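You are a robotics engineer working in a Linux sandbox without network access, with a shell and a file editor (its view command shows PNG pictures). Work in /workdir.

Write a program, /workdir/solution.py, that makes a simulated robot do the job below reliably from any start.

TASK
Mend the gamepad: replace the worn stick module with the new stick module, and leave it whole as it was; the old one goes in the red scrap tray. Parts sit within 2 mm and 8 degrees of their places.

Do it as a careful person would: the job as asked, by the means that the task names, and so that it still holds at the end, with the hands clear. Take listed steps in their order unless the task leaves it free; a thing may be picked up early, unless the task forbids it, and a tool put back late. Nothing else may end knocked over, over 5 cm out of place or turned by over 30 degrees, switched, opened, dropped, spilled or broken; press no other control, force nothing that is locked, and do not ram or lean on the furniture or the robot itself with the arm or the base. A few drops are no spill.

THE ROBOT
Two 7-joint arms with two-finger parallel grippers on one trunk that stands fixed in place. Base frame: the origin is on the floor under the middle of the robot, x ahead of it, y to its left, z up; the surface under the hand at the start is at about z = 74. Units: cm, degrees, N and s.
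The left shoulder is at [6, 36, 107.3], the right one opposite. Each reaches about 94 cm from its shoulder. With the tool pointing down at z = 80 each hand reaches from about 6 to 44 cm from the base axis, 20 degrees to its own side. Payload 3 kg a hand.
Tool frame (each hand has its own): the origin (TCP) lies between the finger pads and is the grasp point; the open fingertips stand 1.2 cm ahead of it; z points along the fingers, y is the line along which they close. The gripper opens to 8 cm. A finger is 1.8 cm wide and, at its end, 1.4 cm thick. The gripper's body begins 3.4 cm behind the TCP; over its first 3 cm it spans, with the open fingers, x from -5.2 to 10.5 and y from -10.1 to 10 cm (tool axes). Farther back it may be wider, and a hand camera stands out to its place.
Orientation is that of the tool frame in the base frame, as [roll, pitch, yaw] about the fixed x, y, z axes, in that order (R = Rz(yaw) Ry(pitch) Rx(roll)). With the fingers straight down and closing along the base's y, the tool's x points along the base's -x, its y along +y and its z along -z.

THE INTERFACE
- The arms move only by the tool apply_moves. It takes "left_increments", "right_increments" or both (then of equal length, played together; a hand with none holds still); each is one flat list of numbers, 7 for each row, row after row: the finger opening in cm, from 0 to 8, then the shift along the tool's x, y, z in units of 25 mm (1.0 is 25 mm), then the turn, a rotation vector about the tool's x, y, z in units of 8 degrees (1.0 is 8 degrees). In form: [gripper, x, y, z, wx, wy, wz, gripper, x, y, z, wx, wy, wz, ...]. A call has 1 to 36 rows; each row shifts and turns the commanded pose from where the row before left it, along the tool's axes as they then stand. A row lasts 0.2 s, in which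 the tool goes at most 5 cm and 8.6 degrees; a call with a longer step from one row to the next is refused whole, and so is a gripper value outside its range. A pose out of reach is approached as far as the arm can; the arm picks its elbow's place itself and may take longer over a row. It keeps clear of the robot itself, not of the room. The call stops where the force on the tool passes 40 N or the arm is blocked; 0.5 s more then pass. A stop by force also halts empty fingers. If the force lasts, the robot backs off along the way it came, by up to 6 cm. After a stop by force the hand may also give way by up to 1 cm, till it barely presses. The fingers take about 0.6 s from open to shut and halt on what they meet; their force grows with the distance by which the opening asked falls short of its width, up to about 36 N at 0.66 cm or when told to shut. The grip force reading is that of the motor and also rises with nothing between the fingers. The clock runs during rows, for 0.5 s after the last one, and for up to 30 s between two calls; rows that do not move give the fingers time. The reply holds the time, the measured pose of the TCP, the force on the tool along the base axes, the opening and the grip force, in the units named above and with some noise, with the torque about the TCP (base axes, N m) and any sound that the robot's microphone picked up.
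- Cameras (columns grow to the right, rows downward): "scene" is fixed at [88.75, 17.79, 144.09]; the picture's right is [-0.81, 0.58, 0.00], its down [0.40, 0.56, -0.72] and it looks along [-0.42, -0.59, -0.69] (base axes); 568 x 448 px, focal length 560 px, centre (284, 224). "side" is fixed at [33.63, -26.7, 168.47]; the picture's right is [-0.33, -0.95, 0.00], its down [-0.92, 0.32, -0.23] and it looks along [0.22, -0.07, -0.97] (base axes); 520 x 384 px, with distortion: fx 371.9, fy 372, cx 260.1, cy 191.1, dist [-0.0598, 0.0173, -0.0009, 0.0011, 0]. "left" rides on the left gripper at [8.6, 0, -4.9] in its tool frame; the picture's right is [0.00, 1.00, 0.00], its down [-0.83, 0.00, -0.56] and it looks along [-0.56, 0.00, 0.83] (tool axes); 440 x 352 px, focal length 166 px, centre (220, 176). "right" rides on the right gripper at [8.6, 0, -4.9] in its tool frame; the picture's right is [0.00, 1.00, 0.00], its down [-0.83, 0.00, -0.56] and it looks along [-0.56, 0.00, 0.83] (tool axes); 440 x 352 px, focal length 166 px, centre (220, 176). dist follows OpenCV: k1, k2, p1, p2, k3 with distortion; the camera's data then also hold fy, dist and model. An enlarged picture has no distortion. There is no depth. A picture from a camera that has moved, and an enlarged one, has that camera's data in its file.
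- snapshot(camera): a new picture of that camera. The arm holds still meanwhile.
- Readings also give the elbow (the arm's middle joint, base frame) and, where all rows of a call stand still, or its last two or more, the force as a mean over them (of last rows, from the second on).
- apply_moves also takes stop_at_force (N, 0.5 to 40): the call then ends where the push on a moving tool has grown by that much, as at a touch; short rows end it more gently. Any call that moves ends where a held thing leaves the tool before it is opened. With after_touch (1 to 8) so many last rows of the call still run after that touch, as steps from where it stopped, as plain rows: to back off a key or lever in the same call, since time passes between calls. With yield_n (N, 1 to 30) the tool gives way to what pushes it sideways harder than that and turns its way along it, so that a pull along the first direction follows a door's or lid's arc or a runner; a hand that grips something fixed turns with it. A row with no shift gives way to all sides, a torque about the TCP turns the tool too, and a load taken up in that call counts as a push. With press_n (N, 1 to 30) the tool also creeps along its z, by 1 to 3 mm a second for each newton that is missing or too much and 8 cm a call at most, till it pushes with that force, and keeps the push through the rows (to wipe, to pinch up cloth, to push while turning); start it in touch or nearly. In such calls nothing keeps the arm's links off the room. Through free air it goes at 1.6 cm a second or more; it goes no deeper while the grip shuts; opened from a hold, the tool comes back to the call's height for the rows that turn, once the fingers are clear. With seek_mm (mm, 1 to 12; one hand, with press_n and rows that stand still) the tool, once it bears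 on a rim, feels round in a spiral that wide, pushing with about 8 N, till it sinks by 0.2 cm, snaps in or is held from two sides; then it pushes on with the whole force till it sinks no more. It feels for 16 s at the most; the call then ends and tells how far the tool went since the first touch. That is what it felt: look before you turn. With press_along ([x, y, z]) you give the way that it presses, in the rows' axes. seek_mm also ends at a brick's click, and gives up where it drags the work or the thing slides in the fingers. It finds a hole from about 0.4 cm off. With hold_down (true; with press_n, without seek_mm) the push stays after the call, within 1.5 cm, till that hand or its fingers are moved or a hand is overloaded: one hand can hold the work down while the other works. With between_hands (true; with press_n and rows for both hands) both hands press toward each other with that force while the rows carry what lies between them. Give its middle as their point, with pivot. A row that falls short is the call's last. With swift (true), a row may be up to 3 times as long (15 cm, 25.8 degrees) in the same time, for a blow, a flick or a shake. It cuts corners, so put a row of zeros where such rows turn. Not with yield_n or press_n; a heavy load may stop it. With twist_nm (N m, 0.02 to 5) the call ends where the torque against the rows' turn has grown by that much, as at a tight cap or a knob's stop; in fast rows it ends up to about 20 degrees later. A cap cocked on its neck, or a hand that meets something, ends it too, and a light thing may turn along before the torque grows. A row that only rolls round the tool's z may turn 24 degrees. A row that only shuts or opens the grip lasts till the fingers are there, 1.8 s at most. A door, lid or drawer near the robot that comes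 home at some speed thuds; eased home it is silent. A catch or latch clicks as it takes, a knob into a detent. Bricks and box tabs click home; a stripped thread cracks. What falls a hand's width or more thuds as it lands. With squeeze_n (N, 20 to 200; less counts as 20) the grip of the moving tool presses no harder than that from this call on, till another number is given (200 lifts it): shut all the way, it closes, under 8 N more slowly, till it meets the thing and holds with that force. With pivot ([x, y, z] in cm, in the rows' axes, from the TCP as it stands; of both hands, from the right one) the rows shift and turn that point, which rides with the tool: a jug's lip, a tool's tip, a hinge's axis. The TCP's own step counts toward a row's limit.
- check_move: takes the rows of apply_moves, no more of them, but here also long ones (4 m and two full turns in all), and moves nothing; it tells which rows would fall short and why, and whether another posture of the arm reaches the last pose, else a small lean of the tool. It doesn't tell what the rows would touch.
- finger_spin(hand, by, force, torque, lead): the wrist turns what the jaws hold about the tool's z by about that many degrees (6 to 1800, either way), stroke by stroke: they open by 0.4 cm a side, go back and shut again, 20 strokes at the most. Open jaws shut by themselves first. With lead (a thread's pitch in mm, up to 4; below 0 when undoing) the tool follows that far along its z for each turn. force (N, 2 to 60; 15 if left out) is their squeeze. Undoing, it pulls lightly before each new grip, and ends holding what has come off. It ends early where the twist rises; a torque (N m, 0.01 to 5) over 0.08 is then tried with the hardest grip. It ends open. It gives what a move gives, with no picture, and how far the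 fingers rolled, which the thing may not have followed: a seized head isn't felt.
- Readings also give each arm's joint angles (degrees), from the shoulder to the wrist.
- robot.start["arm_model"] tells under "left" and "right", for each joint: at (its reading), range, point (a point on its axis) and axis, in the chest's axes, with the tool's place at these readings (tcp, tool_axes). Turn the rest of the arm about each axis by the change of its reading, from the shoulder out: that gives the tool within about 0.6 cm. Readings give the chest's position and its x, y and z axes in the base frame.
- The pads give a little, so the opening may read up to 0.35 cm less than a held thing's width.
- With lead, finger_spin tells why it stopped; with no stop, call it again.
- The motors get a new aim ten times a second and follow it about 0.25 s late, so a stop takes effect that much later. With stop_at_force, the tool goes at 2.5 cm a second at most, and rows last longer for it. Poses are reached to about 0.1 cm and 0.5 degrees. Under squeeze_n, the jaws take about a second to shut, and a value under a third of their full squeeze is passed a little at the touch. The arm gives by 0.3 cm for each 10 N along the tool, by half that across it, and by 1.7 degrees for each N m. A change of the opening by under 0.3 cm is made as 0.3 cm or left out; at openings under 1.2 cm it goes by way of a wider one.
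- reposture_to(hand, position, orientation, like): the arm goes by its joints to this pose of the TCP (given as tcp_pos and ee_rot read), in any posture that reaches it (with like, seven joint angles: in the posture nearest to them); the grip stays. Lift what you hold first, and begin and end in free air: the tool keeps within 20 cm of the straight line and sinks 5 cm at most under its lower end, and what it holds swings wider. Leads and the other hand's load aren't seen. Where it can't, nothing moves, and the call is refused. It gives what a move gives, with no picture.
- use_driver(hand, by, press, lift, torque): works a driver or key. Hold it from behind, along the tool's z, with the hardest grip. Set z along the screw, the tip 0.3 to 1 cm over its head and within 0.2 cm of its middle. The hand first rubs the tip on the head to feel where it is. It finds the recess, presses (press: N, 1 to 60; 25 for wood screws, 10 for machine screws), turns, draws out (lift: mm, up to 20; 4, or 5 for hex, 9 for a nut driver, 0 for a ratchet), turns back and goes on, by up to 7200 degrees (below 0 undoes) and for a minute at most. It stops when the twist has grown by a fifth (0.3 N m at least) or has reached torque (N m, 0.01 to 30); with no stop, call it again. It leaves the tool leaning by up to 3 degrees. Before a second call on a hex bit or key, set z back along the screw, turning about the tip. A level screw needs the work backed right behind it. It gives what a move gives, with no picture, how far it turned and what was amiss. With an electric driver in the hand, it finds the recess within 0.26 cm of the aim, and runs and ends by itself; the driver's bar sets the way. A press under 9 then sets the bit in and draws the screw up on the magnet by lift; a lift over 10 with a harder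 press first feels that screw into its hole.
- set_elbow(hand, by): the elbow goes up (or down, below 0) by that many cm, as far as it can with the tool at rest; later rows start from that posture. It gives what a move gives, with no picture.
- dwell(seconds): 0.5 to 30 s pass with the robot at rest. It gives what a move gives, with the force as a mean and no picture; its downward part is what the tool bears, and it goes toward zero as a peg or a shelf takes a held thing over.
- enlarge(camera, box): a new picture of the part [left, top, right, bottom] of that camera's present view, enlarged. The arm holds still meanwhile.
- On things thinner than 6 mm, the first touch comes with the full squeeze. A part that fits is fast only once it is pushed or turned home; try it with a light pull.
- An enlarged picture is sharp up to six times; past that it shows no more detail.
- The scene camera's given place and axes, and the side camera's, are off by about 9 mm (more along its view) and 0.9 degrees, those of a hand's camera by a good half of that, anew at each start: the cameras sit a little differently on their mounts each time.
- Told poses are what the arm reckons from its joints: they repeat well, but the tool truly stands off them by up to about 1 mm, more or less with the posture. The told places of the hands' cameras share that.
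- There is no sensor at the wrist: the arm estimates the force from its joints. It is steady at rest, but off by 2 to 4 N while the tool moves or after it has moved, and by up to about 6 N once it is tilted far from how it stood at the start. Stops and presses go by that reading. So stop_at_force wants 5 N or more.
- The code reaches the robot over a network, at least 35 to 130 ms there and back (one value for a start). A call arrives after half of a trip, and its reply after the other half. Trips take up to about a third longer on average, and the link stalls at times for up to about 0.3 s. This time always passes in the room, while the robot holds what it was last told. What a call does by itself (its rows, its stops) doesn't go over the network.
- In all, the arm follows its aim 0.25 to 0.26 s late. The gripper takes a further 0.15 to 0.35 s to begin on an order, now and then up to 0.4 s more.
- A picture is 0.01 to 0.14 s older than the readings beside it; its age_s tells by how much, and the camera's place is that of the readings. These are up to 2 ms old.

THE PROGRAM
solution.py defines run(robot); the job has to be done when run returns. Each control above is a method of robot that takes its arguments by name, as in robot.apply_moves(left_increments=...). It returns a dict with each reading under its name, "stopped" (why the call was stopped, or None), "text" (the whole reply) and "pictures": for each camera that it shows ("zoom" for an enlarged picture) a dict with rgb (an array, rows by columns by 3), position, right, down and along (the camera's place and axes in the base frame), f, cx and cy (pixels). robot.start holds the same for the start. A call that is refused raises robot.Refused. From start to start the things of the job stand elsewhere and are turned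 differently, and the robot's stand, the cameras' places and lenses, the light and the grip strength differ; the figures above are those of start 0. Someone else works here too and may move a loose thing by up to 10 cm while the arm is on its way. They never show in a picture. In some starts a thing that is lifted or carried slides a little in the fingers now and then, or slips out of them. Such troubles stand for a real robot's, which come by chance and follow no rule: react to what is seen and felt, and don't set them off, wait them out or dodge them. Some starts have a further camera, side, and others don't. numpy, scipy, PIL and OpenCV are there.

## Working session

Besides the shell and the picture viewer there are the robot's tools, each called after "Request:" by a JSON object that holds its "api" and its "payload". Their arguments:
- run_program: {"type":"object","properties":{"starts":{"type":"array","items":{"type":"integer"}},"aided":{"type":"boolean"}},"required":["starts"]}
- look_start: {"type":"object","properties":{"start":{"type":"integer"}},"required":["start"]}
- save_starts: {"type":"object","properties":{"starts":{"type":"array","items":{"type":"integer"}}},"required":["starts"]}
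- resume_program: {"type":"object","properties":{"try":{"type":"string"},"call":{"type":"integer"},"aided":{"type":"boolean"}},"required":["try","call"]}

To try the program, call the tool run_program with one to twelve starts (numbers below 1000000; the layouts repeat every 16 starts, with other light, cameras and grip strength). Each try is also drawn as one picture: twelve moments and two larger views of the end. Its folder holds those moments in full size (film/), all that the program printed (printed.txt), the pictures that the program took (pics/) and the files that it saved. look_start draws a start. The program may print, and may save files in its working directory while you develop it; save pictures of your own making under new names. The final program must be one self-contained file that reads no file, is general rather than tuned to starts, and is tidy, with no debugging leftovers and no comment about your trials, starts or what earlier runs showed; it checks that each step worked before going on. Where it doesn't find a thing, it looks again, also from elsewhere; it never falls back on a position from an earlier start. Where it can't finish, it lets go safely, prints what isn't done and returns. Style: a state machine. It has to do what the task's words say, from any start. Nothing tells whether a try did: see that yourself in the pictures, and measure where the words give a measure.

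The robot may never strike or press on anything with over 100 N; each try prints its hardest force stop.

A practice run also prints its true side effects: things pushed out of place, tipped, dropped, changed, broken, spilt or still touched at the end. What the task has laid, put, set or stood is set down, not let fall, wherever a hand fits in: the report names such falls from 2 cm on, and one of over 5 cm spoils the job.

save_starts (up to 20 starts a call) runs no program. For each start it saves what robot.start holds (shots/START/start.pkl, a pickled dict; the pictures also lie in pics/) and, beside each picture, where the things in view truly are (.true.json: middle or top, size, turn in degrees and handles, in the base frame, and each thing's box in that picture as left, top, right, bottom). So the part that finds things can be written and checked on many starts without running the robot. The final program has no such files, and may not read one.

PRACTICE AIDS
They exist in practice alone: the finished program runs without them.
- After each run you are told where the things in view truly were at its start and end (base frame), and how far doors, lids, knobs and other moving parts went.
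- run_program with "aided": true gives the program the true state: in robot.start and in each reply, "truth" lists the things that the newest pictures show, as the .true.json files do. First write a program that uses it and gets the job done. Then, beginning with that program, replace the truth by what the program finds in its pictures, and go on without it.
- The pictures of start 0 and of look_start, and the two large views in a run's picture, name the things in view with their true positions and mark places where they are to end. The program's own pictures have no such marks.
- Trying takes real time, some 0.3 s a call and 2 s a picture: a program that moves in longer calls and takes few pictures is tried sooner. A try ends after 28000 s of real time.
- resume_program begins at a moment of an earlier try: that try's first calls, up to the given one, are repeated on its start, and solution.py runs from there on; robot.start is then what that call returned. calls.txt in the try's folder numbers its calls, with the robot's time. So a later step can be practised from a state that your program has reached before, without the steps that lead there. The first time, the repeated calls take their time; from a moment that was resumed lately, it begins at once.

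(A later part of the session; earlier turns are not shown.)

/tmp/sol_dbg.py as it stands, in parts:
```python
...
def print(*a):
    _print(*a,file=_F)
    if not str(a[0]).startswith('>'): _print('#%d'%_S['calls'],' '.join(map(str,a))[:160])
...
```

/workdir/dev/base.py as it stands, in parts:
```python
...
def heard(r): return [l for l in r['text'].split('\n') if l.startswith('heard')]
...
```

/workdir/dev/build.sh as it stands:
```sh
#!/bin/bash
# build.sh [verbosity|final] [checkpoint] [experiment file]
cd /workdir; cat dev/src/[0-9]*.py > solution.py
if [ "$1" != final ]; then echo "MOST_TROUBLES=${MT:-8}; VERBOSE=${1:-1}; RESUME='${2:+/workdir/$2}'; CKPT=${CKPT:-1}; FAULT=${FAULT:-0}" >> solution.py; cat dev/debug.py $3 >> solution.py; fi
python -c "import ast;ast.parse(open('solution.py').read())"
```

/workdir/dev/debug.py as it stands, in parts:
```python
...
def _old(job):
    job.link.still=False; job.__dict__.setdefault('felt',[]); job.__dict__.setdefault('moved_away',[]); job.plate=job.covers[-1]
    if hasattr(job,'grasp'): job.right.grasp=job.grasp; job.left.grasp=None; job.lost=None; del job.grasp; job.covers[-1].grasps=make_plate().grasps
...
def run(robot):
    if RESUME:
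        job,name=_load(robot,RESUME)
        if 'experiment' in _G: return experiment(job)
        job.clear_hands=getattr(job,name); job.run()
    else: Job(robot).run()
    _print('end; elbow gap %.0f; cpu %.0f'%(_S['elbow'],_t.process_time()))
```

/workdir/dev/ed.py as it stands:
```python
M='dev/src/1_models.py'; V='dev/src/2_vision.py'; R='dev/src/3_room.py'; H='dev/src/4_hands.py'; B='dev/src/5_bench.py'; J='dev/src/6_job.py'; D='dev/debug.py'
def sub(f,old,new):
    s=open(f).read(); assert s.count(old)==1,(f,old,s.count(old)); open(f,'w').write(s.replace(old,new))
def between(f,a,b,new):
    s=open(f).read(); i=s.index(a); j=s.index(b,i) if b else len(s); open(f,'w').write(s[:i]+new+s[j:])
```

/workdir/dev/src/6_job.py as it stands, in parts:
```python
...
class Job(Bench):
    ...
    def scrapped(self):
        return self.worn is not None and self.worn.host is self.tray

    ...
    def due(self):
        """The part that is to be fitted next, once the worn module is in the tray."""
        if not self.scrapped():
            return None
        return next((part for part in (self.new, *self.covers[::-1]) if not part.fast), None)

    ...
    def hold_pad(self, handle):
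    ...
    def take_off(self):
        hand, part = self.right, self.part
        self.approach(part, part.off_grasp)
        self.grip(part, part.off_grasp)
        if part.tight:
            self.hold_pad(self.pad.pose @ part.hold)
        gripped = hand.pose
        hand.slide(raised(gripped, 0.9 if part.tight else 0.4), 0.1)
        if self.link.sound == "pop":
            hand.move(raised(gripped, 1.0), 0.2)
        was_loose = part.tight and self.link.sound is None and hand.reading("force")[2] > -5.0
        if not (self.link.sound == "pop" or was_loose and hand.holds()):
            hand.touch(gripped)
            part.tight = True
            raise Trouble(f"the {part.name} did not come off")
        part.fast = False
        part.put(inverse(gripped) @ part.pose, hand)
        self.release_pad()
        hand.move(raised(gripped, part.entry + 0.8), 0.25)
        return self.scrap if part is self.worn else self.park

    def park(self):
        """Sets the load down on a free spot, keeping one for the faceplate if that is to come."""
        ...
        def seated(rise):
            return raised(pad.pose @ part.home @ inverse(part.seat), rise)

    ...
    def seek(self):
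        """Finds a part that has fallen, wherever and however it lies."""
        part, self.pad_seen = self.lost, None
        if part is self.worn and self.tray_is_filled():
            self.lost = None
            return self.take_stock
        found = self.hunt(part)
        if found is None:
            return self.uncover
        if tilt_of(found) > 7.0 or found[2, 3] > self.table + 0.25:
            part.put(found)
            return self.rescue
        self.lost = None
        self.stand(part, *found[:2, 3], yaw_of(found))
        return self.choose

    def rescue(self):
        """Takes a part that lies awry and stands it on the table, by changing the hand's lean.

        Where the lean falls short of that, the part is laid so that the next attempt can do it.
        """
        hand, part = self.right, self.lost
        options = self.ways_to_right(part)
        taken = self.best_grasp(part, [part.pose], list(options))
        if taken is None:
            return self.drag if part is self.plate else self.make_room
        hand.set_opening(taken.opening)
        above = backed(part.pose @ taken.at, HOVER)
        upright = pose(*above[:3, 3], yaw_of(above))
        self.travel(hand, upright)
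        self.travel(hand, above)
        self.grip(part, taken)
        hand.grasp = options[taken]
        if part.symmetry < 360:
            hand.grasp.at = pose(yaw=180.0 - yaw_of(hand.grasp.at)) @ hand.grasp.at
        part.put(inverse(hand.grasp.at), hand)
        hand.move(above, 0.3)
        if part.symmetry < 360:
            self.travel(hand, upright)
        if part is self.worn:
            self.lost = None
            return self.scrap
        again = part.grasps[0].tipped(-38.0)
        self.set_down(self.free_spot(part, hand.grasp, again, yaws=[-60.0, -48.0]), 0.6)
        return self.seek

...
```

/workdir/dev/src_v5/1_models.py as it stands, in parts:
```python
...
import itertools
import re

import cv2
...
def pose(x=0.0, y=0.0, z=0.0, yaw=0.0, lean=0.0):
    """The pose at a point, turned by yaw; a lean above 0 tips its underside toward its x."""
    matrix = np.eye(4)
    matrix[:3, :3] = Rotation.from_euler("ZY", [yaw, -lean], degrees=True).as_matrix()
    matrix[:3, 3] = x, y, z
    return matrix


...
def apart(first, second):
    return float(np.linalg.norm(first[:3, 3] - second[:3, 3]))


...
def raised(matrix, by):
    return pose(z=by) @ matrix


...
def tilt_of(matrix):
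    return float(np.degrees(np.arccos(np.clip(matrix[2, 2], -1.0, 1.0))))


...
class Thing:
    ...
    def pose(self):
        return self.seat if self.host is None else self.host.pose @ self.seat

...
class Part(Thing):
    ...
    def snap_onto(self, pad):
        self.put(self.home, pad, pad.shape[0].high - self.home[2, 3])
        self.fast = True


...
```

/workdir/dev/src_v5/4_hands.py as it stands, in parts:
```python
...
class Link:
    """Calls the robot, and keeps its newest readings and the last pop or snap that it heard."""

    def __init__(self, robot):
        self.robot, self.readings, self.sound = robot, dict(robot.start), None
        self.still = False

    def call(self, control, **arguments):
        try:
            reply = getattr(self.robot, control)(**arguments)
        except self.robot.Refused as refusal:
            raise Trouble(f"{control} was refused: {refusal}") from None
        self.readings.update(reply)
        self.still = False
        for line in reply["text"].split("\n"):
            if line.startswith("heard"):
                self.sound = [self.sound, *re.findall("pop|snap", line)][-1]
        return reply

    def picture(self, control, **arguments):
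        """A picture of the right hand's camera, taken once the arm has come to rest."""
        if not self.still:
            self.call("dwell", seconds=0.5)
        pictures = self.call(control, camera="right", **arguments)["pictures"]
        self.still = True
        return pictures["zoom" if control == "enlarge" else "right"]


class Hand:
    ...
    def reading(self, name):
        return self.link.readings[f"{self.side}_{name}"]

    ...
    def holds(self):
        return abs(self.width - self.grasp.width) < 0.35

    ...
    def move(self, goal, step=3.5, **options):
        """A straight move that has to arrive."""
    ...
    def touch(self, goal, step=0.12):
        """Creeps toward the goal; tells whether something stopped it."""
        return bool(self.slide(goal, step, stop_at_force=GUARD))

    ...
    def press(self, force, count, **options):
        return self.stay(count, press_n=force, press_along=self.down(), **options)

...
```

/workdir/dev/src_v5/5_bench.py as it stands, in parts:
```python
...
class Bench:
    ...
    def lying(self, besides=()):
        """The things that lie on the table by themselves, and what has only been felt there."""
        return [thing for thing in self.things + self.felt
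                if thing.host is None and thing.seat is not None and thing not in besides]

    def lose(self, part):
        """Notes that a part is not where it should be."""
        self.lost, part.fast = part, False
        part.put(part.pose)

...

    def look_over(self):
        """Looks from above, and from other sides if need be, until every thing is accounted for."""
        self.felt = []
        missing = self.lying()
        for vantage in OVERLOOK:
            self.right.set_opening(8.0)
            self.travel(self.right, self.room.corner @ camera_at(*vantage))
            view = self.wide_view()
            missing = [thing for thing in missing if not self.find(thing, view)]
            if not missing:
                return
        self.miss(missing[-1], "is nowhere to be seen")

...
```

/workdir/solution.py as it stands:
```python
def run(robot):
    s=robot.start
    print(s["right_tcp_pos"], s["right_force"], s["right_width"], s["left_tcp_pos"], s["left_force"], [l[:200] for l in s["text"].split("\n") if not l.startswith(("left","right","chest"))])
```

Request:
{"api": "resume_program", "payload": {"try": "140_start402", "call": 207}}

```text
start 402: the program ran to its end; ended at 274 s after 0 calls; force stops 0; side effects: gp shell is still touched; gp thumb left is still touched; picture: runs/142_start402/film.png
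truly, at the start (base frame, cm): gamepad shell middle [60.4, -31.9, 75.9], turned -108.0 degrees; stick module middle [64.2, -17.3, 76.0], turned -109.0 degrees; faceplate middle [62.3, -32.5, 76.8], turned -108.0 degrees; thumb cap middle [62.1, -30.4, 78.1], turned -108.0 degrees; thumb cap middle [60.8, -34.0, 78.1], turned -108.0 degrees; direction disc middle [64.4, -28.1, 77.7], turned -108.0 degrees; red scrap tray top [52.0, -13.0, 74.4], turned 16.0 degrees; blue lead middle [41.2, 5.0, 74.3]; blue plug middle [52.4, 2.6, 74.6], turned -90.0 degrees; red scrap tray middle [52.0, -13.0, 75.0], turned -164.0 degrees; blue plug middle [52.4, 7.4, 74.6], turned -90.0 degrees; orange lead middle [41.2, 16.0, 74.3]; orange plug middle [52.4, 13.6, 74.5], turned -90.0 degrees; orange plug middle [52.4, 18.4, 74.5], turned -90.0 degrees; pink parts holder middle [64.2, -17.3, 74.5], turned -109.0 degrees; green plug middle [52.7, 24.6, 74.6], turned -90.0 degrees
truly, at the end (base frame, cm): gamepad shell middle [54.4, -35.5, 75.9], turned -92.0 degrees; stick module middle [64.2, -17.3, 76.0], turned -109.0 degrees; stick module middle [55.4, -37.4, 76.8], turned -92.0 degrees; faceplate middle [56.3, -35.5, 76.8], turned -92.0 degrees; thumb cap middle [55.4, -33.6, 78.9], turned -92.0 degrees; thumb cap middle [70.0, -35.4, 74.9], turned -153.0 degrees; direction disc middle [57.1, -30.8, 77.6], turned -92.0 degrees; worn stick module middle [55.5, -33.6, 76.8], turned -92.0 degrees; red scrap tray top [52.0, -13.0, 74.4], turned 16.0 degrees; red scrap tray middle [52.0, -13.0, 75.0], turned -164.0 degrees; pink parts holder middle [64.2, -17.3, 74.5], turned -109.0 degrees; gamepad leaflet middle [86.9, -27.4, 87.3], turned -94.0 degrees; blue plug middle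 [52.4, 2.6, 74.6], turned -90.0 degrees; blue lead middle [41.2, 5.0, 74.3]; blue plug middle [52.4, 7.4, 74.6], turned -90.0 degrees; orange plug middle [52.4, 13.6, 74.5], turned -90.0 degrees
[55.43, -33.55, 80.11] [0.3, -1.1, -0.6] 1.76 [45.71, -29.58, 77.84] [-11.2, 7.7, 25.4] ['clock: 274.1', 'heard: pop, pop']
```

Request:
{"api": "resume_program", "payload": {"try": "140_start402", "call": 209}}

```text
start 402: the program ran to its end; ended at 277 s after 0 calls; force stops 0; side effects: gp shell is still touched; gp thumb left is still touched; picture: runs/143_start402/film.png
truly, at the start (base frame, cm): gamepad shell middle [60.4, -31.9, 75.9], turned -108.0 degrees; stick module middle [64.2, -17.3, 76.0], turned -109.0 degrees; faceplate middle [62.3, -32.5, 76.8], turned -108.0 degrees; thumb cap middle [62.1, -30.4, 78.1], turned -108.0 degrees; thumb cap middle [60.8, -34.0, 78.1], turned -108.0 degrees; direction disc middle [64.4, -28.1, 77.7], turned -108.0 degrees; red scrap tray top [52.0, -13.0, 74.4], turned 16.0 degrees; blue lead middle [41.2, 5.0, 74.3]; blue plug middle [52.4, 2.6, 74.6], turned -90.0 degrees; red scrap tray middle [52.0, -13.0, 75.0], turned -164.0 degrees; blue plug middle [52.4, 7.4, 74.6], turned -90.0 degrees; orange lead middle [41.2, 16.0, 74.3]; orange plug middle [52.4, 13.6, 74.5], turned -90.0 degrees; orange plug middle [52.4, 18.4, 74.5], turned -90.0 degrees; pink parts holder middle [64.2, -17.3, 74.5], turned -109.0 degrees; green plug middle [52.7, 24.6, 74.6], turned -90.0 degrees
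truly, at the end (base frame, cm): gamepad shell middle [54.4, -35.5, 75.9], turned -92.0 degrees; stick module middle [64.2, -17.3, 76.0], turned -109.0 degrees; stick module middle [55.4, -37.4, 76.8], turned -92.0 degrees; faceplate middle [56.3, -35.5, 76.8], turned -92.0 degrees; thumb cap middle [55.5, -33.6, 78.2], turned -92.0 degrees; thumb cap middle [70.0, -35.4, 74.9], turned -153.0 degrees; direction disc middle [57.1, -30.8, 77.6], turned -92.0 degrees; red scrap tray top [52.0, -13.0, 74.4], turned 16.0 degrees; red scrap tray middle [52.0, -13.0, 75.0], turned -164.0 degrees; pink parts holder middle [64.2, -17.3, 74.5], turned -109.0 degrees; gamepad leaflet middle [86.9, -27.4, 87.3], turned -94.0 degrees; blue plug middle [52.4, 2.6, 74.6], turned -90.0 degrees; blue lead middle [41.2, 5.0, 74.3]; blue plug middle [52.4, 7.4, 74.6], turned -90.0 degrees; orange plug middle [52.4, 13.6, 74.5], turned -90.0 degrees
[55.51, -33.6, 79.36] [-0.1, -0.5, 4.5] 1.76 [45.71, -29.58, 77.84] [-11.2, 7.9, 25.9] ['clock: 277.2']
```

Request:
{"api": "resume_program", "payload": {"try": "140_start402", "call": 208}}

```text
start 402: the program ran to its end; ended at 275 s after 0 calls; force stops 0; side effects: gp shell is still touched; gp thumb left is still touched; picture: runs/144_start402/film.png
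truly, at the start (base frame, cm): gamepad shell middle [60.4, -31.9, 75.9], turned -108.0 degrees; stick module middle [64.2, -17.3, 76.0], turned -109.0 degrees; faceplate middle [62.3, -32.5, 76.8], turned -108.0 degrees; thumb cap middle [62.1, -30.4, 78.1], turned -108.0 degrees; thumb cap middle [60.8, -34.0, 78.1], turned -108.0 degrees; direction disc middle [64.4, -28.1, 77.7], turned -108.0 degrees; red scrap tray top [52.0, -13.0, 74.4], turned 16.0 degrees; blue lead middle [41.2, 5.0, 74.3]; blue plug middle [52.4, 2.6, 74.6], turned -90.0 degrees; red scrap tray middle [52.0, -13.0, 75.0], turned -164.0 degrees; blue plug middle [52.4, 7.4, 74.6], turned -90.0 degrees; orange lead middle [41.2, 16.0, 74.3]; orange plug middle [52.4, 13.6, 74.5], turned -90.0 degrees; orange plug middle [52.4, 18.4, 74.5], turned -90.0 degrees; pink parts holder middle [64.2, -17.3, 74.5], turned -109.0 degrees; green plug middle [52.7, 24.6, 74.6], turned -90.0 degrees
truly, at the end (base frame, cm): gamepad shell middle [54.4, -35.5, 75.9], turned -92.0 degrees; stick module middle [64.2, -17.3, 76.0], turned -109.0 degrees; stick module middle [55.4, -37.4, 76.8], turned -92.0 degrees; faceplate middle [56.3, -35.5, 76.8], turned -92.0 degrees; thumb cap middle [55.6, -33.6, 79.1], turned -92.0 degrees; thumb cap middle [70.0, -35.4, 74.9], turned -153.0 degrees; direction disc middle [57.1, -30.8, 77.6], turned -92.0 degrees; worn stick module middle [55.5, -33.6, 76.8], turned -92.0 degrees; red scrap tray top [52.0, -13.0, 74.4], turned 16.0 degrees; red scrap tray middle [52.0, -13.0, 75.0], turned -164.0 degrees; pink parts holder middle [64.2, -17.3, 74.5], turned -109.0 degrees; gamepad leaflet middle [86.9, -27.4, 87.3], turned -94.0 degrees; blue plug middle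 [52.4, 2.6, 74.6], turned -90.0 degrees; blue lead middle [41.2, 5.0, 74.3]; blue plug middle [52.4, 7.4, 74.6], turned -90.0 degrees; orange plug middle [52.4, 13.6, 74.5], turned -90.0 degrees
[55.62, -33.56, 80.31] [0.6, -0.9, -0.7] 1.76 [45.71, -29.58, 77.84] [-11.5, 8.3, 26.2] ['clock: 274.9', 'heard: snap']
```

```bash
cd /workdir; grep -h "heard" runs/*/log.txt | grep -o "heard: [a-z, ]*" | sort | uniq -c | sort -rn; grep -n "heard: [a-z]*, " runs/*/log.txt | cut -c1-220 | head -30; grep -n "def make_cap" -A22 dev/src/1_models.py; grep -n "class Part" -A40 dev/src/1_models.py
```

```text
    663 heard: pop
    502 heard: snap
    135 heard: snap 
      4 heard: pop, pop
      4 heard: pop 
runs/056_start58/log.txt:26:   #136 r [61.51, -30.99, 79.37] [179.9, 0.1, -92.1] F [-0.5, 0.0, -1.2] w 1.77 E [ 28 -33 131]  {} heard: pop, pop
runs/136_start333/log.txt:30:   #186 r [43.5, -31.99, 80.19] [-180.0, 19.5, -85.7] F [-0.1, 0.4, 1.7] w 1.77 E [ 20 -34 137]  {} heard: pop, pop
runs/136_start333/log.txt:40:   #236 r [43.53, -32.05, 80.14] [-179.9, 20.0, -86.0] F [0.3, 0.3, 1.2] w 1.76 E [ 20 -35 137]  {} heard: pop, pop
runs/136_start340/log.txt:22:   #149 r [50.1, -34.67, 79.45] [-179.7, 0.1, -90.1] F [3.0, -0.7, 2.0] w 1.75 E [ 23 -35 135]  {} heard: pop, pop
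296:def make_cap(name, stick):
297-    return Part(name, CAP, 0, grasps_around(1.8, 1.78, ANY_TURN), pose(*stick, 3.2), 1.0,
298-                make_grasp(1.8, 1.78, 12, 20), (-6.1, -6.1, 3.0), tight=False)
299-
300-
301-def make_disc():
302-    return Part("direction disc", DISC, 0, grasps_around(1.38, 2.3, ANY_TURN), pose(*POST, 3.2),
303-                0.6, make_grasp(1.33, 2.3, 42, 21), (-6.1, -6.1, 33.0))
304-
305-
306-def make_plate():
307-    grasps = [grasp for along in (0.5, -3.0, 3.0, -5.0, 5.0)
308-              for grasp in grasps_around(1.4, 5.35, (0, 180), along=along)]
309-    return Part("faceplate", PLATE, 360, grasps, pose(z=2.2), 2.0,
310-                make_grasp(1.35, 5.35, 0, 20, 0.8), (-5.1, -5.1, 0.0))
311-
312-
313-def make_module(name, stick):
314-    grasps = grasps_around(2.15, 1.9, (0, 90, -90, 180)) + grasps_around(3.2, 0.55, ANY_TURN, (0,))
315-    return Part(name, module("green"), 90, grasps, pose(*stick, 1.4), 0.8,
316-                make_grasp(3.1, 0.55, 40, 20), (-5.5, -5.5, 29.0))
256:class Part(Thing):
257-    """A thing that snaps onto the pad. Its first grasp is the one that it is fitted with.
258-
259-    It sits at `home` on the pad and begins to engage `entry` above that. A tight part is pulled
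260-    while the left hand holds the pad. The hands then only have room for each other with the grasp
261-    `pull` and with the left finger at `hold` on the pad's handle.
262-    """
263-
264-    def __init__(self, name, shape, symmetry, grasps, home, entry, pull, hold, tight=True):
265-        super().__init__(name, shape, symmetry, grasps)
266-        self.home, self.entry = home, entry
267-        self.pull, self.hold, self.tight = pull, pose(*hold[:2], 3.6, hold[2]), tight
268-        self.fast = False
269-
270-    @property
271-    def off_grasp(self):
272-        return self.pull if self.tight else self.grasps[0]
273-
274-    def snap_onto(self, pad):
275-        self.put(self.home, pad, pad.shape[0].high - self.home[2, 3])
276-        self.fast = True
277-
278-
279-def make_grasp(height, width, turn=0, lean=0, along=0.0):
280-    return Grasp(pose(along, 0, height + 0.012 * lean, 180 + turn, lean), width)
281-
282-
283-def grasps_around(height, width, turns, leans=(0, 20), along=0.0):
284-    return [make_grasp(height, width, turn, lean, along) for lean in leans for turn in turns]
285-
286-
287-ANY_TURN = (0, 30, -30, 60, -60, 90, -90, 120, -120, 150, -150, 180)
288-
289-
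290-def make_pad():
291-    handles = [Grasp(pose(6.05 * side, -5.6, 1.8, turn + 14 * side), 3.4)
292-               for turn in (90, -90) for side in (-1, 1)]
293-    return Thing("gamepad", SHELL, 360, grasps_around(2.2, 6.45, (0, 180), (0,)) + handles)
294-
295-
296-def make_cap(name, stick):
```

```bash
cd /workdir; sed -n 22,56p runs/136_start333/log.txt | cut -c1-200 | grep -v " fit "; echo; sed -n 20,28p runs/136_start340/log.txt | cut -c1-200| grep -v " fit "; echo; sed -n 24,32p runs/056_start58/log.txt | cut -c1-200| grep -v " fit "; echo; grep -h "heard: pop " runs/*/log.txt | cut -c1-260; echo; for f in runs/*/log.txt; do awk '/^> /{s=$2} s!="fit"&&/heard: snap/{print FILENAME, s, $0}' $f; done | cut -c1-200 | head -20
```

```text
   #142 r [43.49, -32.07, 79.4] [-180.0, 0.1, -97.2] F [-0.7, 1.1, -3.0] w 1.75 E [ 20 -34 137]  {} heard: snap
take_off: the left cap did not come off
> recover left cap #143 t193 elb 17
> take_stock left cap #147 t200 elb 17
> take_off left cap #158 t213 elb 17
   #184 l [34.31, -27.0, 78.06] [-173.8, 27.0, 88.6] F [-0.7, -0.6, 0.2] w 8.0 E [ 21  12 124]  {} stopped in row 15 (left hand): TOUCH
   #185 l [34.31, -27.05, 77.81] [-176.2, 27.2, 87.9] F [-8.3, 8.0, 26.0] w 7.87 E [ 21  12 124]  {'press_n': 26.0} 
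   #186 r [43.5, -31.99, 80.19] [-180.0, 19.5, -85.7] F [-0.1, 0.4, 1.7] w 1.77 E [ 20 -34 137]  {} heard: pop, pop
   #187 r [43.71, -32.07, 80.33] [-180.0, 19.5, -85.7] F [0.4, -0.9, 2.3] w 1.77 E [ 20 -34 137]  {} heard: snap
take_off: the left cap did not come off
> recover left cap #188 t262 elb 17
   #197 r [43.56, -32.04, 79.44] [179.9, 19.5, -85.7] F [-0.5, 1.1, 0.5] w 3.46 E [ 21 -34 136]  {} heard: snap
> take_stock left cap #198 t278 elb 17
> take_off left cap #212 t296 elb 17
   #234 l [34.37, -27.0, 78.08] [-173.6, 27.2, 88.4] F [-0.4, -0.7, 0.9] w 7.99 E [ 21  12 124]  {} stopped in row 16 (left hand): TOUCH
   #235 l [34.39, -27.04, 77.82] [-176.2, 27.4, 87.4] F [-7.3, 7.9, 26.6] w 7.87 E [ 21  12 124]  {'press_n': 26.0} 
   #236 r [43.53, -32.05, 80.14] [-179.9, 20.0, -86.0] F [0.3, 0.3, 1.2] w 1.76 E [ 20 -35 137]  {} heard: pop, pop
> park left cap #244 t348 elb 17
   f13 HAND left cap (43.53 -31.78 79.09 y-97.6 t2.2) d [-0.25 -0.06  0.07] [-0.5  2.1  0. ] left  0.86 all 0.86 T[-0.  -0.3  0.1] y-98.0 t0 
   #250 r [37.56, -20.0, 76.0] [-179.7, 17.9, -85.7] F [1.3, 0.6, 0.1] w 1.76 E [ 21 -26 135]  {} stopped in row 11 (right hand): TOUCH
> take_stock left cap #254 t364 elb 17
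> take_off direction disc #267 t380 elb 17
   #292 l [34.87, -29.37, 78.07] [-173.5, 27.1, 118.3] F [0.0, -1.0, 0.9] w 7.99 E [ 21  11 122]  {} stopped in row 20 (left hand): TOUCH
   #293 l [34.88, -29.44, 77.93] [-175.2, 27.4, 118.3] F [-7.3, 7.0, 25.1] w 7.93 E [ 20  10 122]  {'press_n': 26.0} 
   #294 r [45.47, -29.29, 79.54] [-179.7, 20.8, -55.5] F [0.9, 0.7, 0.7] w 2.28 E [ 22 -33 136]  {} heard: pop
> park direction disc #302 t436 elb 17
   f16 HAND direction disc (45.49 -29.33 78.69 y-97.7 t0.7) d [-0.04 -0.02  0.01] [-0.4  0.5 -0. ] direc 0.86 all 0.86 T[ 0.  -0.1 -0. ] y-98.0 t0 
   #310 r [36.52, -14.33, 75.49] [-179.7, 20.5, -55.6] F [0.8, 0.4, 1.3] w 2.28 E [ 21 -25 134]  {} stopped in row 12 (right hand): TOUCH
> take_stock direction disc #314 t454 elb 17
> take_off faceplate #327 t469 elb 17

> take_off left cap #131 t169 elb 16
   #149 r [50.1, -34.67, 79.45] [-179.7, 0.1, -90.1] F [3.0, -0.7, 2.0] w 1.75 E [ 23 -35 135]  {} heard: pop, pop
   #150 r [50.17, -34.63, 80.08] [-179.7, 0.1, -90.1] F [2.7, -0.5, 0.1] w 1.75 E [ 23 -35 135]  {} heard: snap
   #151 r [50.16, -34.68, 79.91] [-179.7, 0.1, -90.1] F [3.3, -0.2, 1.0] w 1.75 E [ 23 -35 135]  {} stopped in row 4 (right hand): TOUCH
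take_off: the left cap did not come off
> recover left cap #151 t194 elb 16
> take_stock left cap #154 t200 elb 16
> take_off left cap #166 t213 elb 16

> take_off left cap #121 t165 elb 20
   #136 r [61.51, -30.99, 79.37] [179.9, 0.1, -92.1] F [-0.5, 0.0, -1.2] w 1.77 E [ 28 -33 131]  {} heard: pop, pop
   #137 r [61.39, -31.02, 79.98] [-179.6, 0.2, -92.1] F [-0.2, 0.4, -1.9] w 1.77 E [ 28 -33 131]  {} heard: snap
   #138 r [61.54, -30.94, 79.08] [179.8, 0.0, -92.1] F [-1.1, -1.2, 0.3] w 1.77 E [ 29 -33 131]  {} heard: pop
take_off: the left cap did not come off
> recover left cap #138 t190 elb 20
> choose left cap #142 t196 elb 20
> take_off left cap #148 t204 elb 20

   #124 r [57.68, -28.72, 79.68] [179.9, 21.1, -49.6] F [-1.0, 0.8, -0.4] w 2.27 {} heard: pop | hardest press of base, trunk or arm so far: 46 N
   #97 r [60.6, -34.72, 79.42] [179.9, 0.1, -91.7] F [0.4, 0.6, 1.5] w 1.75 {} heard: pop | hardest press of base, trunk or arm so far: 45 N
   #127 r [62.24, -31.86, 79.75] [-179.9, 21.1, -49.5] F [-1.1, -2.4, -1.0] w 2.27 {} heard: pop | hardest press of base, trunk or arm so far: 45 N
   #383 l [48.68, -31.61, 78.14] [-173.6, 26.8, 112.4] F [-1.5, -1.0, 1.9] w 8.0 E [ 26  11 116] [ 49  60  11  78  11  18 -26] {} heard: pop | stopped in row 17 (left hand): TOUCH

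runs/038_start6/log.txt take_off    #53 r [52.0, -37.39, 79.28] [-179.9, -0.2, -83.7] F [0.1, 0.2, -2.4] w 1.74 E [ 24 -36 134]  {} heard: snap
runs/039_start7/log.txt take_off    #66 r [59.39, -37.57, 79.3] [179.7, -0.3, -92.5] F [-0.3, 0.1, -4.5] w 1.74 E [ 28 -36 132]  {} heard: snap
runs/041_start42/log.txt take_off    #239 l [53.08, -29.56, 78.08] [-173.9, 27.2, 119.5] F [-1.0, 1.9, 0.9] w 8.0 E [ 26  12 115]  {} heard: snap | stopped in row 18 (left hand): TOUCH
runs/041_start46/log.txt take_off    #94 r [53.84, -40.58, 79.28] [-179.6, -0.2, -91.4] F [-0.9, 0.7, -3.2] w 1.75 E [ 25 -36 134]  {} heard: snap
runs/041_start46/log.txt take_off    #283 l [45.35, -35.48, 78.08] [-173.5, 27.2, 120.7] F [-0.8, 0.7, 2.1] w 8.0 E [ 24  10 114]  {} heard: snap | stopped in row 13 (left hand): TOUCH
runs/056_start58/log.txt take_off    #137 r [61.39, -31.02, 79.98] [-179.6, 0.2, -92.1] F [-0.2, 0.4, -1.9] w 1.77 E [ 28 -33 131]  {} heard: snap
runs/056_start61/log.txt take_off    #115 r [43.06, -35.81, 79.34] [179.7, 0.2, -97.7] F [-2.8, 0.1, -2.1] w 1.75 E [ 20 -35 137]  {} heard: snap
runs/069_start67/log.txt take_off    #293 l [49.33, -31.84, 77.92] [-175.4, 27.5, 120.7] F [-6.8, 5.9, 25.6] w 7.9 E [ 25  11 115]  {'press_n': 26.0} heard: snap
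runs/069_start69/log.txt take_off    #385 l [40.94, -34.26, 81.88] [-173.2, 27.0, 120.5] F [-0.6, -0.8, 0.0] w 8.01 E [ 22  11 120]  {} heard: snap
runs/073_start61/log.txt take_off    #276 l [35.22, -29.76, 78.13] [-173.6, 26.8, 113.8] F [0.6, 1.6, 1.4] w 8.0 E [ 21  11 122]  {} heard: snap | stopped in row 12 (left hand): TOUCH
runs/073_start69/log.txt take_off    #146 r [50.34, -37.41, 79.64] [-179.7, -0.1, -92.2] F [0.3, 0.1, -3.2] w 1.74 E [ 23 -36 135]  {} heard: snap
runs/100_start94/log.txt     #195 r [55.59, -33.93, 78.82] [-179.8, 21.0, -48.9] F [-6.5, 0.5, 22.3] w 2.27 E [ 28 -36 131] [   1   28   -2  126   24   44 -152] {'press_n': 20.0} heard: snap
runs/105_start115/log.txt take_off    #114 r [56.36, -37.88, 79.51] [-180.0, 0.1, -99.9] F [0.6, -0.3, -3.8] w 1.77 E [ 26 -36 133] [  1  23  -3 136   4  21 -85] {} heard: snap
runs/105_start115/log.txt take_off    #192 r [57.03, -34.09, 79.47] [179.7, 0.3, -98.8] F [-0.9, -0.6, -1.8] w 1.77 E [ 26 -33 133] [ 11  24  -8 134  10  22 -86] {} heard: snap
runs/108_start118/log.txt take_off    #115 r [51.6, -33.58, 79.36] [-179.8, 0.2, -84.1] F [1.1, 0.3, -1.6] w 1.75 E [ 24 -34 134]  {} heard: snap
runs/108_start120/log.txt take_off    #247 l [53.36, -30.49, 77.91] [-175.7, 27.2, 125.7] F [-8.7, 10.9, 25.2] w 7.92 E [ 26  11 114]  {'press_n': 26.0} heard: snap
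runs/111_start125/log.txt take_off    #122 r [43.52, -31.99, 80.88] [179.6, 0.0, -97.3] F [0.4, 0.4, -1.9] w 1.74 E [ 19 -34 137]  {} heard: snap
runs/111_start129/log.txt take_off    #111 r [59.02, -27.7, 79.32] [-179.8, 0.3, -93.2] F [0.5, -0.5, -5.1] w 1.75 E [ 27 -31 132]  {} heard: snap
runs/111_start131/log.txt take_off    #322 l [48.39, -31.77, 77.89] [-175.6, 27.6, 112.3] F [-8.2, 6.1, 26.1] w 7.92 E [ 24  10 116]  {'press_n': 26.0} heard: snap
runs/124_start15013/log.txt take_off    #495 l [43.17, -37.44, 77.97] [-175.8, 27.5, 119.6] F [-9.5, 9.8, 24.9] w 7.91 E [ 23   9 113]  {'press_n': 26.0} heard: snap
```

```bash
cd /workdir; for f in runs/0[5-9]*/log.txt runs/1*/log.txt; do awk '/^> take_off/{t=0;buf=""} /press_n.: 26/{t=1;buf=""} t&&/^   #[0-9]+ r /{buf=buf "\n   " $0} /take_off: .*did not come off/{if(t)print FILENAME,$0,buf}' $f; done | cut -c1-170 | head -40; echo; for f in runs/0[5-9]*/log.txt runs/1*/log.txt; do awk '/^> /{t=0} /press_n.: 26/{t=1} t&&/heard: pop/{match($0,/F \[[^]]*\]/); s=substr($0,RSTART+3,RLENGTH-4); split(s,a,", "); print a[3]}' $f; done | sort -n | awk '{v[NR]=$1} END{print NR, v[1],v[2],v[3],v[int(NR/2)],v[NR]}'; grep -n "sound" dev/src/*.py dev/debug.py
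```

```text
runs/056_start58/log.txt take_off: the worn module did not come off 
runs/056_start58/log.txt take_off: the worn module did not come off 
runs/056_start58/log.txt take_off: the worn module did not come off 
      #406 r [61.59, -31.06, 79.19] [-179.9, 20.3, -52.6] F [-0.1, 0.2, -1.6] w 0.49 E [ 30 -35 129]  {} stopped in row 6 (right hand): TOUCH
runs/056_start58/log.txt take_off: the worn module did not come off 
runs/056_start58/log.txt take_off: the worn module did not come off 
runs/056_start58/log.txt take_off: the worn module did not come off 
runs/056_start58/log.txt take_off: the worn module did not come off 
      #569 r [61.84, -31.28, 79.21] [180.0, 19.9, -53.0] F [-0.7, 0.9, -1.4] w 0.49 E [ 30 -35 129]  {} stopped in row 6 (right hand): TOUCH
runs/056_start58/log.txt take_off: the worn module did not come off 
      #609 r [61.9, -31.24, 79.15] [-179.9, 20.2, -52.9] F [-2.6, -0.1, -1.5] w 0.49 E [ 30 -35 129]  {} stopped in row 7 (right hand): TOUCH
runs/056_start58/log.txt take_off: the worn module did not come off 
runs/056_start58/log.txt take_off: the worn module did not come off 
runs/056_start58/log.txt take_off: the worn module did not come off 
      #732 r [62.18, -31.43, 79.26] [-179.7, 20.0, -54.0] F [1.2, -0.3, -2.1] w 0.49 E [ 30 -35 129]  {} stopped in row 6 (right hand): TOUCH
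runs/056_start58/log.txt take_off: the worn module did not come off 
runs/056_start58/log.txt take_off: the worn module did not come off 
      #809 r [62.2, -31.38, 79.14] [179.9, 19.7, -54.3] F [-2.3, 0.5, -3.2] w 0.49 E [ 31 -34 129]  {} stopped in row 6 (right hand): TOUCH
runs/056_start58/log.txt take_off: the worn module did not come off 
runs/056_start58/log.txt take_off: the worn module did not come off 
      #889 r [62.36, -31.53, 79.19] [-179.5, 20.2, -54.3] F [-3.2, 0.0, -0.7] w 0.49 E [ 31 -35 129]  {} stopped in row 7 (right hand): TOUCH
runs/056_start58/log.txt take_off: the worn module did not come off 
runs/056_start58/log.txt take_off: the worn module did not come off 
      #964 r [62.42, -31.56, 79.25] [-179.8, 19.8, -55.3] F [-1.2, 0.6, -0.3] w 0.49 E [ 31 -35 129]  {} stopped in row 7 (right hand): TOUCH
runs/056_start58/log.txt take_off: the worn module did not come off 
runs/056_start58/log.txt take_off: the worn module did not come off 
      #1040 r [62.6, -31.57, 79.23] [179.7, 19.8, -55.5] F [-1.5, 1.2, 0.2] w 0.49 E [ 31 -35 129]  {} stopped in row 5 (right hand): TOUCH
runs/056_start58/log.txt take_off: the worn module did not come off 
runs/056_start58/log.txt take_off: the worn module did not come off 
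runs/056_start58/log.txt take_off: the worn module did not come off 
      #1162 r [62.76, -31.59, 79.26] [180.0, 19.9, -55.8] F [0.2, 0.4, -2.8] w 0.49 E [ 31 -35 129]  {} stopped in row 6 (right hand): TOUCH
runs/056_start58/log.txt take_off: the worn module did not come off 
runs/056_start58/log.txt take_off: the worn module did not come off 
runs/136_start333/log.txt take_off: the left cap did not come off 
      #186 r [43.5, -31.99, 80.19] [-180.0, 19.5, -85.7] F [-0.1, 0.4, 1.7] w 1.77 E [ 20 -34 137]  {} heard: pop, pop
      #187 r [43.71, -32.07, 80.33] [-180.0, 19.5, -85.7] F [0.4, -0.9, 2.3] w 1.77 E [ 20 -34 137]  {} heard: snap

284 -4.7 -4.1 -4.0 -0.6 26.5
dev/src/4_hands.py:16:        self.robot, self.readings, self.sound = robot, dict(robot.start), None
dev/src/4_hands.py:28:                self.sound = [self.sound, *re.findall("pop|snap", line)][-1]
dev/src/5_bench.py:311:        hand.grasp, self.link.sound = grasp, None
dev/src/6_job.py:273:        if self.link.sound == "pop":
dev/src/6_job.py:275:        was_loose = part.tight and self.link.sound is None and hand.reading("force")[2] > -5.0
dev/src/6_job.py:276:        if not (self.link.sound == "pop" or was_loose and hand.holds()):
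dev/src/6_job.py:379:        self.link.sound = None
dev/src/6_job.py:388:        if self.link.sound != "snap":
dev/src/6_job.py:390:        if self.link.sound != "snap":
dev/src/6_job.py:407:        if load and load is self.due() and self.link.sound == "snap":
dev/src/6_job.py:417:        elif load or self.part and self.part.fast and self.link.sound == "pop":
dev/src/6_job.py:419:        self.link.sound = None
```

```bash
cd /workdir; python - <<'EOF'
exec(open('dev/ed.py').read())
sub(H,'''    """Calls the robot, and keeps its newest readings and the last pop or snap that it heard."""
''','''    """Calls the robot and keeps its newest readings.

    It also counts the parts that it hears pop out, less those that it hears snap in: the module
    under a cap may do both when the cap is pulled.
    """
''')
sub(H,'self.robot, self.readings, self.sound = robot, dict(robot.start), None','self.robot, self.readings, self.loosened = robot, dict(robot.start), 0')
sub(H,'''self.sound = [self.sound, *re.findall("pop|snap", line)][-1]''','''self.loosened += line.count("pop") - line.count("snap")''')
sub(M,'import re\n','')
sub(B,'hand.grasp, self.link.sound = grasp, None','hand.grasp, self.link.loosened = grasp, 0')
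sub(B,'''    def look_over(self):
        """Looks from above, and from other sides if need be, until every thing is accounted for."""
        self.felt = []
        missing = self.lying()
''','''    def look_over(self, only=None):
        """Looks from above, and from other sides if need be, until every thing is accounted for."""
        self.felt = []
        missing = only or self.lying()
''')
sub(J,'''        if self.link.sound == "pop":
            hand.move(raised(gripped, 1.0), 0.2)
        was_loose = part.tight and self.link.sound is None and hand.reading("force")[2] > -5.0
        if not (self.link.sound == "pop" or was_loose and hand.holds()):
''','''        if self.link.loosened > 0:
            hand.move(raised(gripped, 1.0), 0.2)
        feels_free = part.tight and hand.holds() and hand.reading("force")[2] > -5.0
        if self.link.loosened <= 0 and not feels_free:
''')
sub(J,'''            self.hold_pad(self.pad.pose @ part.hold)
''','''            self.hold_pad(self.pad.pose @ part.hold)
            self.link.loosened = 0
''')
sub(J,'''        self.link.sound = None
        hand.touch(seated(-0.05))''','''        self.link.loosened = 0
        hand.touch(seated(-0.05))''')
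sub(J,'''        if self.link.sound != "snap":
            hand.press(30.0, 12)
        if self.link.sound != "snap":
''','''        if self.link.loosened >= 0:
            hand.press(30.0, 12)
        if self.link.loosened >= 0:
''')
sub(J,'load is self.due() and self.link.sound == "snap"','load is self.due() and self.link.loosened < 0')
sub(J,'''self.part.fast and self.link.sound == "pop":
            self.lose(load or self.part)
        self.link.sound = None''','''self.part.fast and self.link.loosened > 0:
            self.lose(load or self.part)
        self.link.loosened = 0''')
sub(J,'''            return self.uncover
        if tilt_of(found)''','''            return self.uncover
        if self.still_seated(part, found):
            part.snap_onto(self.pad)
            self.lost, part.tight = None, True
            return self.take_stock
        if tilt_of(found)''')
sub(J,'''    def rescue(self):
''','''    def still_seated(self, part, found):
        """Whether a part that was to be taken off turns out to sit in its place on the pad."""
        proud = found[2, 3] - self.table - part.home[2, 3]
        if part is self.new or self.scrapped() or abs(proud) > 0.4 or tilt_of(found) > 7.0:
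            return False
        self.look_over([self.pad])
        return apart(found, self.pad.pose @ part.home) < 0.5

    def rescue(self):
''')
sub(D,"job.link.still=False;","job.link.still=False; job.link.__dict__.setdefault('loosened',0);")
EOF
grep -n "\bre\.\|sound" dev/src/*.py; sed -n 120,150p dev/debug.py; ls -t dev/exp | head -3; cat dev/exp/$(ls -t dev/exp | head -1); ls runs/141_start402/ck_* runs/136_start333/ck_1* runs/136_start340/ck_1* | tr '\n' ' '
```

```text
    r=job.link.call('snapshot',camera='scene')
    for t in r.get('truth',[]):
        if any(n in t['name'] for n in names): print('     T',t['name'],t.get('centre'),t.get('yaw'),t.get('tilt'),t.get('foot_top_z'))
def run(robot):
    if RESUME:
        job,name=_load(robot,RESUME)
        if 'experiment' in _G: return experiment(job)
        job.clear_hands=getattr(job,name); job.run()
    else: Job(robot).run()
    _print('end; elbow gap %.0f; cpu %.0f'%(_S['elbow'],_t.process_time()))
e92.py
e91.py
rev.py


def experiment(job):
    job.look_over()
    for part in job.covers:
        job.part, job.lost = part, None
        thing = Thing("obstacle", [cylinder("grey", 0.5, 0.0, 0.3)], 0)
        thing.put(part.pose @ pose(0.0, 1.0 + (2.7 if part is job.plate else 1.2)))
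        job.felt = [thing]
        before = part.pose
        try:
            at, shift = job.way_out(part)
            print('plan', part.name, _p(before), shift[:2, 3], 'tip', _p(at))
            job.drag()
        except Trouble as t:
            print('trouble', t); continue
        print('thought', _p(part.pose))
        job.felt = []
        state = job.seek()
        print('found', _p(part.pose), state.__name__)
runs/136_start333/ck_105.pkl runs/136_start333/ck_117.pkl runs/136_start333/ck_125.pkl runs/136_start333/ck_143.pkl runs/136_start333/ck_147.pkl runs/136_start333/ck_158.pkl runs/136_start333/ck_188.pkl runs/136_start333/ck_198.pkl runs/136_start340/ck_108.pkl runs/136_start340/ck_118.pkl runs/136_start340/ck_131.pkl runs/136_start340/ck_151.pkl runs/136_start340/ck_154.pkl runs/136_start340/ck_166.pkl runs/141_start402/ck_035.pkl runs/141_start402/ck_069.pkl runs/141_start402/ck_080.pkl runs/141_start402/ck_100.pkl runs/141_start402/ck_111.pkl runs/141_start402/ck_122.pkl runs/141_start402/ck_141.pkl runs/141_start402/ck_152.pkl runs/141_start402/ck_162.pkl runs/141_start402/ck_195.pkl runs/141_start402/ck_209.pkl runs/141_start402/ck_221.pkl runs/141_start402/ck_252.pkl runs/141_start402/ck_262.pkl runs/141_start402/ck_277.pkl runs/141_start402/ck_285.pkl runs/141_start402/ck_292.pkl runs/141_start402/ck_324.pkl runs/141_start402/ck_345.pkl runs/141_start402/ck_356.pkl runs/141_start402/ck_373.pkl runs/141_start402/ck_395.pkl runs/141_start402/ck_403.pkl runs/141_start402/ck_420.pkl runs/141_start402/ck_441.pkl runs/141_start402/ck_450.pkl runs/141_start402/ck_471.pkl runs/141_start402/ck_492.pkl runs/141_start402/ck_501.pkl runs/141_start402/ck_517.pkl runs/141_start402/ck_534.pkl runs/141_start402/ck_543.pkl runs/141_start402/ck_562.pkl runs/141_start402/ck_581.pkl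 runs/141_start402/ck_590.pkl runs/141_start402/ck_604.pkl 
```

```bash
cd /workdir; cat > dev/exp/e93.py <<'EOF'


def experiment(job):
    job.pad.put(pose(56.3, -35.5, job.table, -92.0))
    job.covers[0].put(pose(70.0, -35.4, job.table, -153.0))
    job.right.opening = job.right.width; job.left.opening = 8.0
    job.covers[1].tight = True
    job.lose(job.covers[1])
    job.clear_hands = job.take_stock
    job.run()
EOF
MT=6 dev/build.sh 1 runs/141_start402/ck_122.pkl dev/exp/e93.py
```

```text
(no output)
```

Request:
{"api": "resume_program", "payload": {"try": "140_start402", "call": 221, "aided": true}}

```text
start 402: the program ran to its end; ended at 1071 s after 587 calls; force stops 0; side effects: none; picture: runs/145_start402/film.png
truly, at the start (base frame, cm): gamepad shell middle [60.4, -31.9, 75.9], turned -108.0 degrees; stick module middle [64.2, -17.3, 76.0], turned -109.0 degrees; faceplate middle [62.3, -32.5, 76.8], turned -108.0 degrees; thumb cap middle [62.1, -30.4, 78.1], turned -108.0 degrees; thumb cap middle [60.8, -34.0, 78.1], turned -108.0 degrees; direction disc middle [64.4, -28.1, 77.7], turned -108.0 degrees; red scrap tray top [52.0, -13.0, 74.4], turned 16.0 degrees; blue lead middle [41.2, 5.0, 74.3]; blue plug middle [52.4, 2.6, 74.6], turned -90.0 degrees; red scrap tray middle [52.0, -13.0, 75.0], turned -164.0 degrees; blue plug middle [52.4, 7.4, 74.6], turned -90.0 degrees; orange lead middle [41.2, 16.0, 74.3]; orange plug middle [52.4, 13.6, 74.5], turned -90.0 degrees; orange plug middle [52.4, 18.4, 74.5], turned -90.0 degrees; pink parts holder middle [64.2, -17.3, 74.5], turned -109.0 degrees; green plug middle [52.7, 24.6, 74.6], turned -90.0 degrees
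truly, at the end (base frame, cm): gamepad shell middle [60.5, -32.3, 75.9], turned -109.0 degrees; stick module middle [62.1, -30.8, 76.8], turned -108.0 degrees; faceplate middle [62.3, -32.9, 76.8], turned -109.0 degrees; thumb cap middle [62.1, -30.8, 78.1], turned -109.0 degrees; thumb cap middle [60.9, -34.4, 78.1], turned -109.0 degrees; direction disc middle [64.4, -28.6, 77.7], turned -109.0 degrees; worn stick module middle [52.1, -12.8, 75.8], turned -93.0 degrees; red scrap tray top [52.0, -13.0, 74.4], turned 16.0 degrees; pink parts holder middle [64.2, -17.3, 74.5], turned -109.0 degrees; gamepad leaflet middle [86.9, -27.4, 87.3], turned -94.0 degrees; red scrap tray middle [52.0, -13.0, 75.0], turned -164.0 degrees; green lead middle [41.2, 27.0, 74.3]; orange lead middle [41.2, 16.0, 74.3]; small spray bottle middle [49.0, 49.5, 79.3], turned -90.0 degrees; green plug middle [52.7, 29.4, 74.6], turned -90.0 degrees; green plug middle [52.7, 24.6, 74.6], turned -90.0 degrees
```

```bash
cd /workdir; grep -v " fit \|HAND" runs/145_start402/log.txt | head -16 | cut -c1-190; cat > dev/exp/e94.py <<'EOF'


def experiment(job):
    print('next', job.take_off().__name__, job.link.loosened)
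    print('next', job.park().__name__)
EOF
MT=6 dev/build.sh 1 runs/136_start340/ck_131.pkl dev/exp/e94.py
```

```text
> take_stock left cap #122 t299 elb 99
> seek left cap #122 t299 elb 99
   blobs [ 55.61 -33.49  77.54]
   blobs [ 55.59 -33.52  77.81]
   f18 LOCATE left cap [[ 55.59 -33.52  77.81]] (55.55 -33.63 77.39 y10.0 t0.1) 0.99 T[-0.1  0.  -0. ] y-92.0 t0 cpu 3
> take_stock left cap #169 t356 elb 17
> take_off left cap #170 t356 elb 17
   #197 l [45.83, -29.63, 78.04] [-174.1, 26.9, 94.0] F [0.2, 0.5, 0.1] w 7.99 E [ 25  12 118]  {} stopped in row 17 (left hand): TOUCH
   #198 l [45.87, -29.67, 77.83] [-176.0, 27.2, 93.3] F [-9.4, 7.5, 25.0] w 7.85 E [ 25  12 118]  {'press_n': 26.0} 
   #199 r [55.49, -33.6, 80.14] [-179.8, 20.1, -79.6] F [1.3, -0.5, 1.1] w 1.76 E [ 26 -35 133]  {} heard: pop
> park left cap #207 t415 elb 17
> take_stock left cap #216 t428 elb 17
> take_off direction disc #225 t438 elb 17
   #248 l [46.56, -31.87, 78.04] [-173.9, 27.0, 124.1] F [-1.6, -0.1, 0.6] w 7.99 E [ 24  11 117]  {} stopped in row 17 (left hand): TOUCH
   #249 l [46.56, -31.94, 77.85] [-175.6, 27.4, 124.3] F [-8.3, 9.7, 24.9] w 7.96 E [ 24  10 117]  {'press_n': 26.0} 
   #250 r [57.04, -30.72, 79.71] [-179.9, 21.0, -50.1] F [1.6, 0.3, -0.2] w 2.29 E [ 28 -34 131]  {} heard: pop
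```

Request:
{"api": "resume_program", "payload": {"try": "136_start340", "call": 131, "aided": true}}

```text
start 340: the program ran to its end; ended at 203 s after 25 calls; force stops 0; side effects: none; picture: runs/146_start340/film.png
truly, at the start (base frame, cm): gamepad shell middle [49.1, -36.5, 75.9], turned -90.0 degrees; stick module middle [55.1, -14.4, 76.0], turned -103.0 degrees; faceplate middle [51.1, -36.5, 76.8], turned -90.0 degrees; thumb cap middle [50.2, -34.6, 78.1], turned -90.0 degrees; thumb cap middle [50.2, -38.4, 78.1], turned -90.0 degrees; direction disc middle [51.7, -31.7, 77.7], turned -90.0 degrees; red scrap tray top [45.0, -9.5, 74.4], turned 90.0 degrees; pink parts holder middle [55.1, -14.4, 74.5], turned -103.0 degrees; blue plug middle [47.4, 2.6, 74.6], turned -90.0 degrees; wiring chart middle [79.4, 21.5, 92.8], turned -90.0 degrees; red scrap tray middle [45.0, -9.5, 75.0], turned -90.0 degrees; blue plug middle [47.4, 7.4, 74.6], turned -90.0 degrees; orange plug middle [47.4, 13.6, 74.5], turned -90.0 degrees; gamepad leaflet middle [82.1, -28.2, 87.3], turned -97.0 degrees; orange plug middle [47.4, 18.4, 74.5], turned -90.0 degrees; blue lead middle [36.2, 5.0, 74.3]
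truly, at the end (base frame, cm): gamepad shell middle [49.1, -36.5, 75.9], turned -90.0 degrees; stick module middle [55.1, -14.4, 76.0], turned -103.0 degrees; stick module middle [50.2, -38.4, 76.8], turned -90.0 degrees; faceplate middle [51.1, -36.5, 76.8], turned -90.0 degrees; thumb cap middle [41.2, -36.2, 74.9], turned -90.0 degrees; thumb cap middle [60.7, -39.9, 74.9], turned -90.0 degrees; direction disc middle [51.7, -31.7, 77.7], turned -90.0 degrees; worn stick module middle [50.2, -34.6, 76.8], turned -90.0 degrees; red scrap tray top [45.0, -9.5, 74.4], turned 90.0 degrees; pink parts holder middle [55.1, -14.4, 74.5], turned -103.0 degrees; red scrap tray middle [45.0, -9.5, 75.0], turned -90.0 degrees; green lead middle [36.2, 27.0, 74.3]; orange lead middle [36.2, 16.0, 74.3]; green plug middle [47.7, 29.4, 74.6], turned -90.0 degrees; green plug middle [47.7, 24.6, 74.6], turned -90.0 degrees; orange plug middle [47.4, 18.4, 74.5], turned -90.0 degrees
#147 next park 1
#156 next take_stock
```

```bash
cd /workdir; grep heard runs/146_start340/log.txt | cut -c1-190; MT=6 dev/build.sh 1 runs/136_start333/ck_158.pkl dev/exp/e94.py
```

```text
   #145 r [50.07, -34.66, 79.4] [-180.0, -0.2, -90.3] F [3.1, -1.6, 0.9] w 1.75 E [ 23 -35 135]  {} heard: pop
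```

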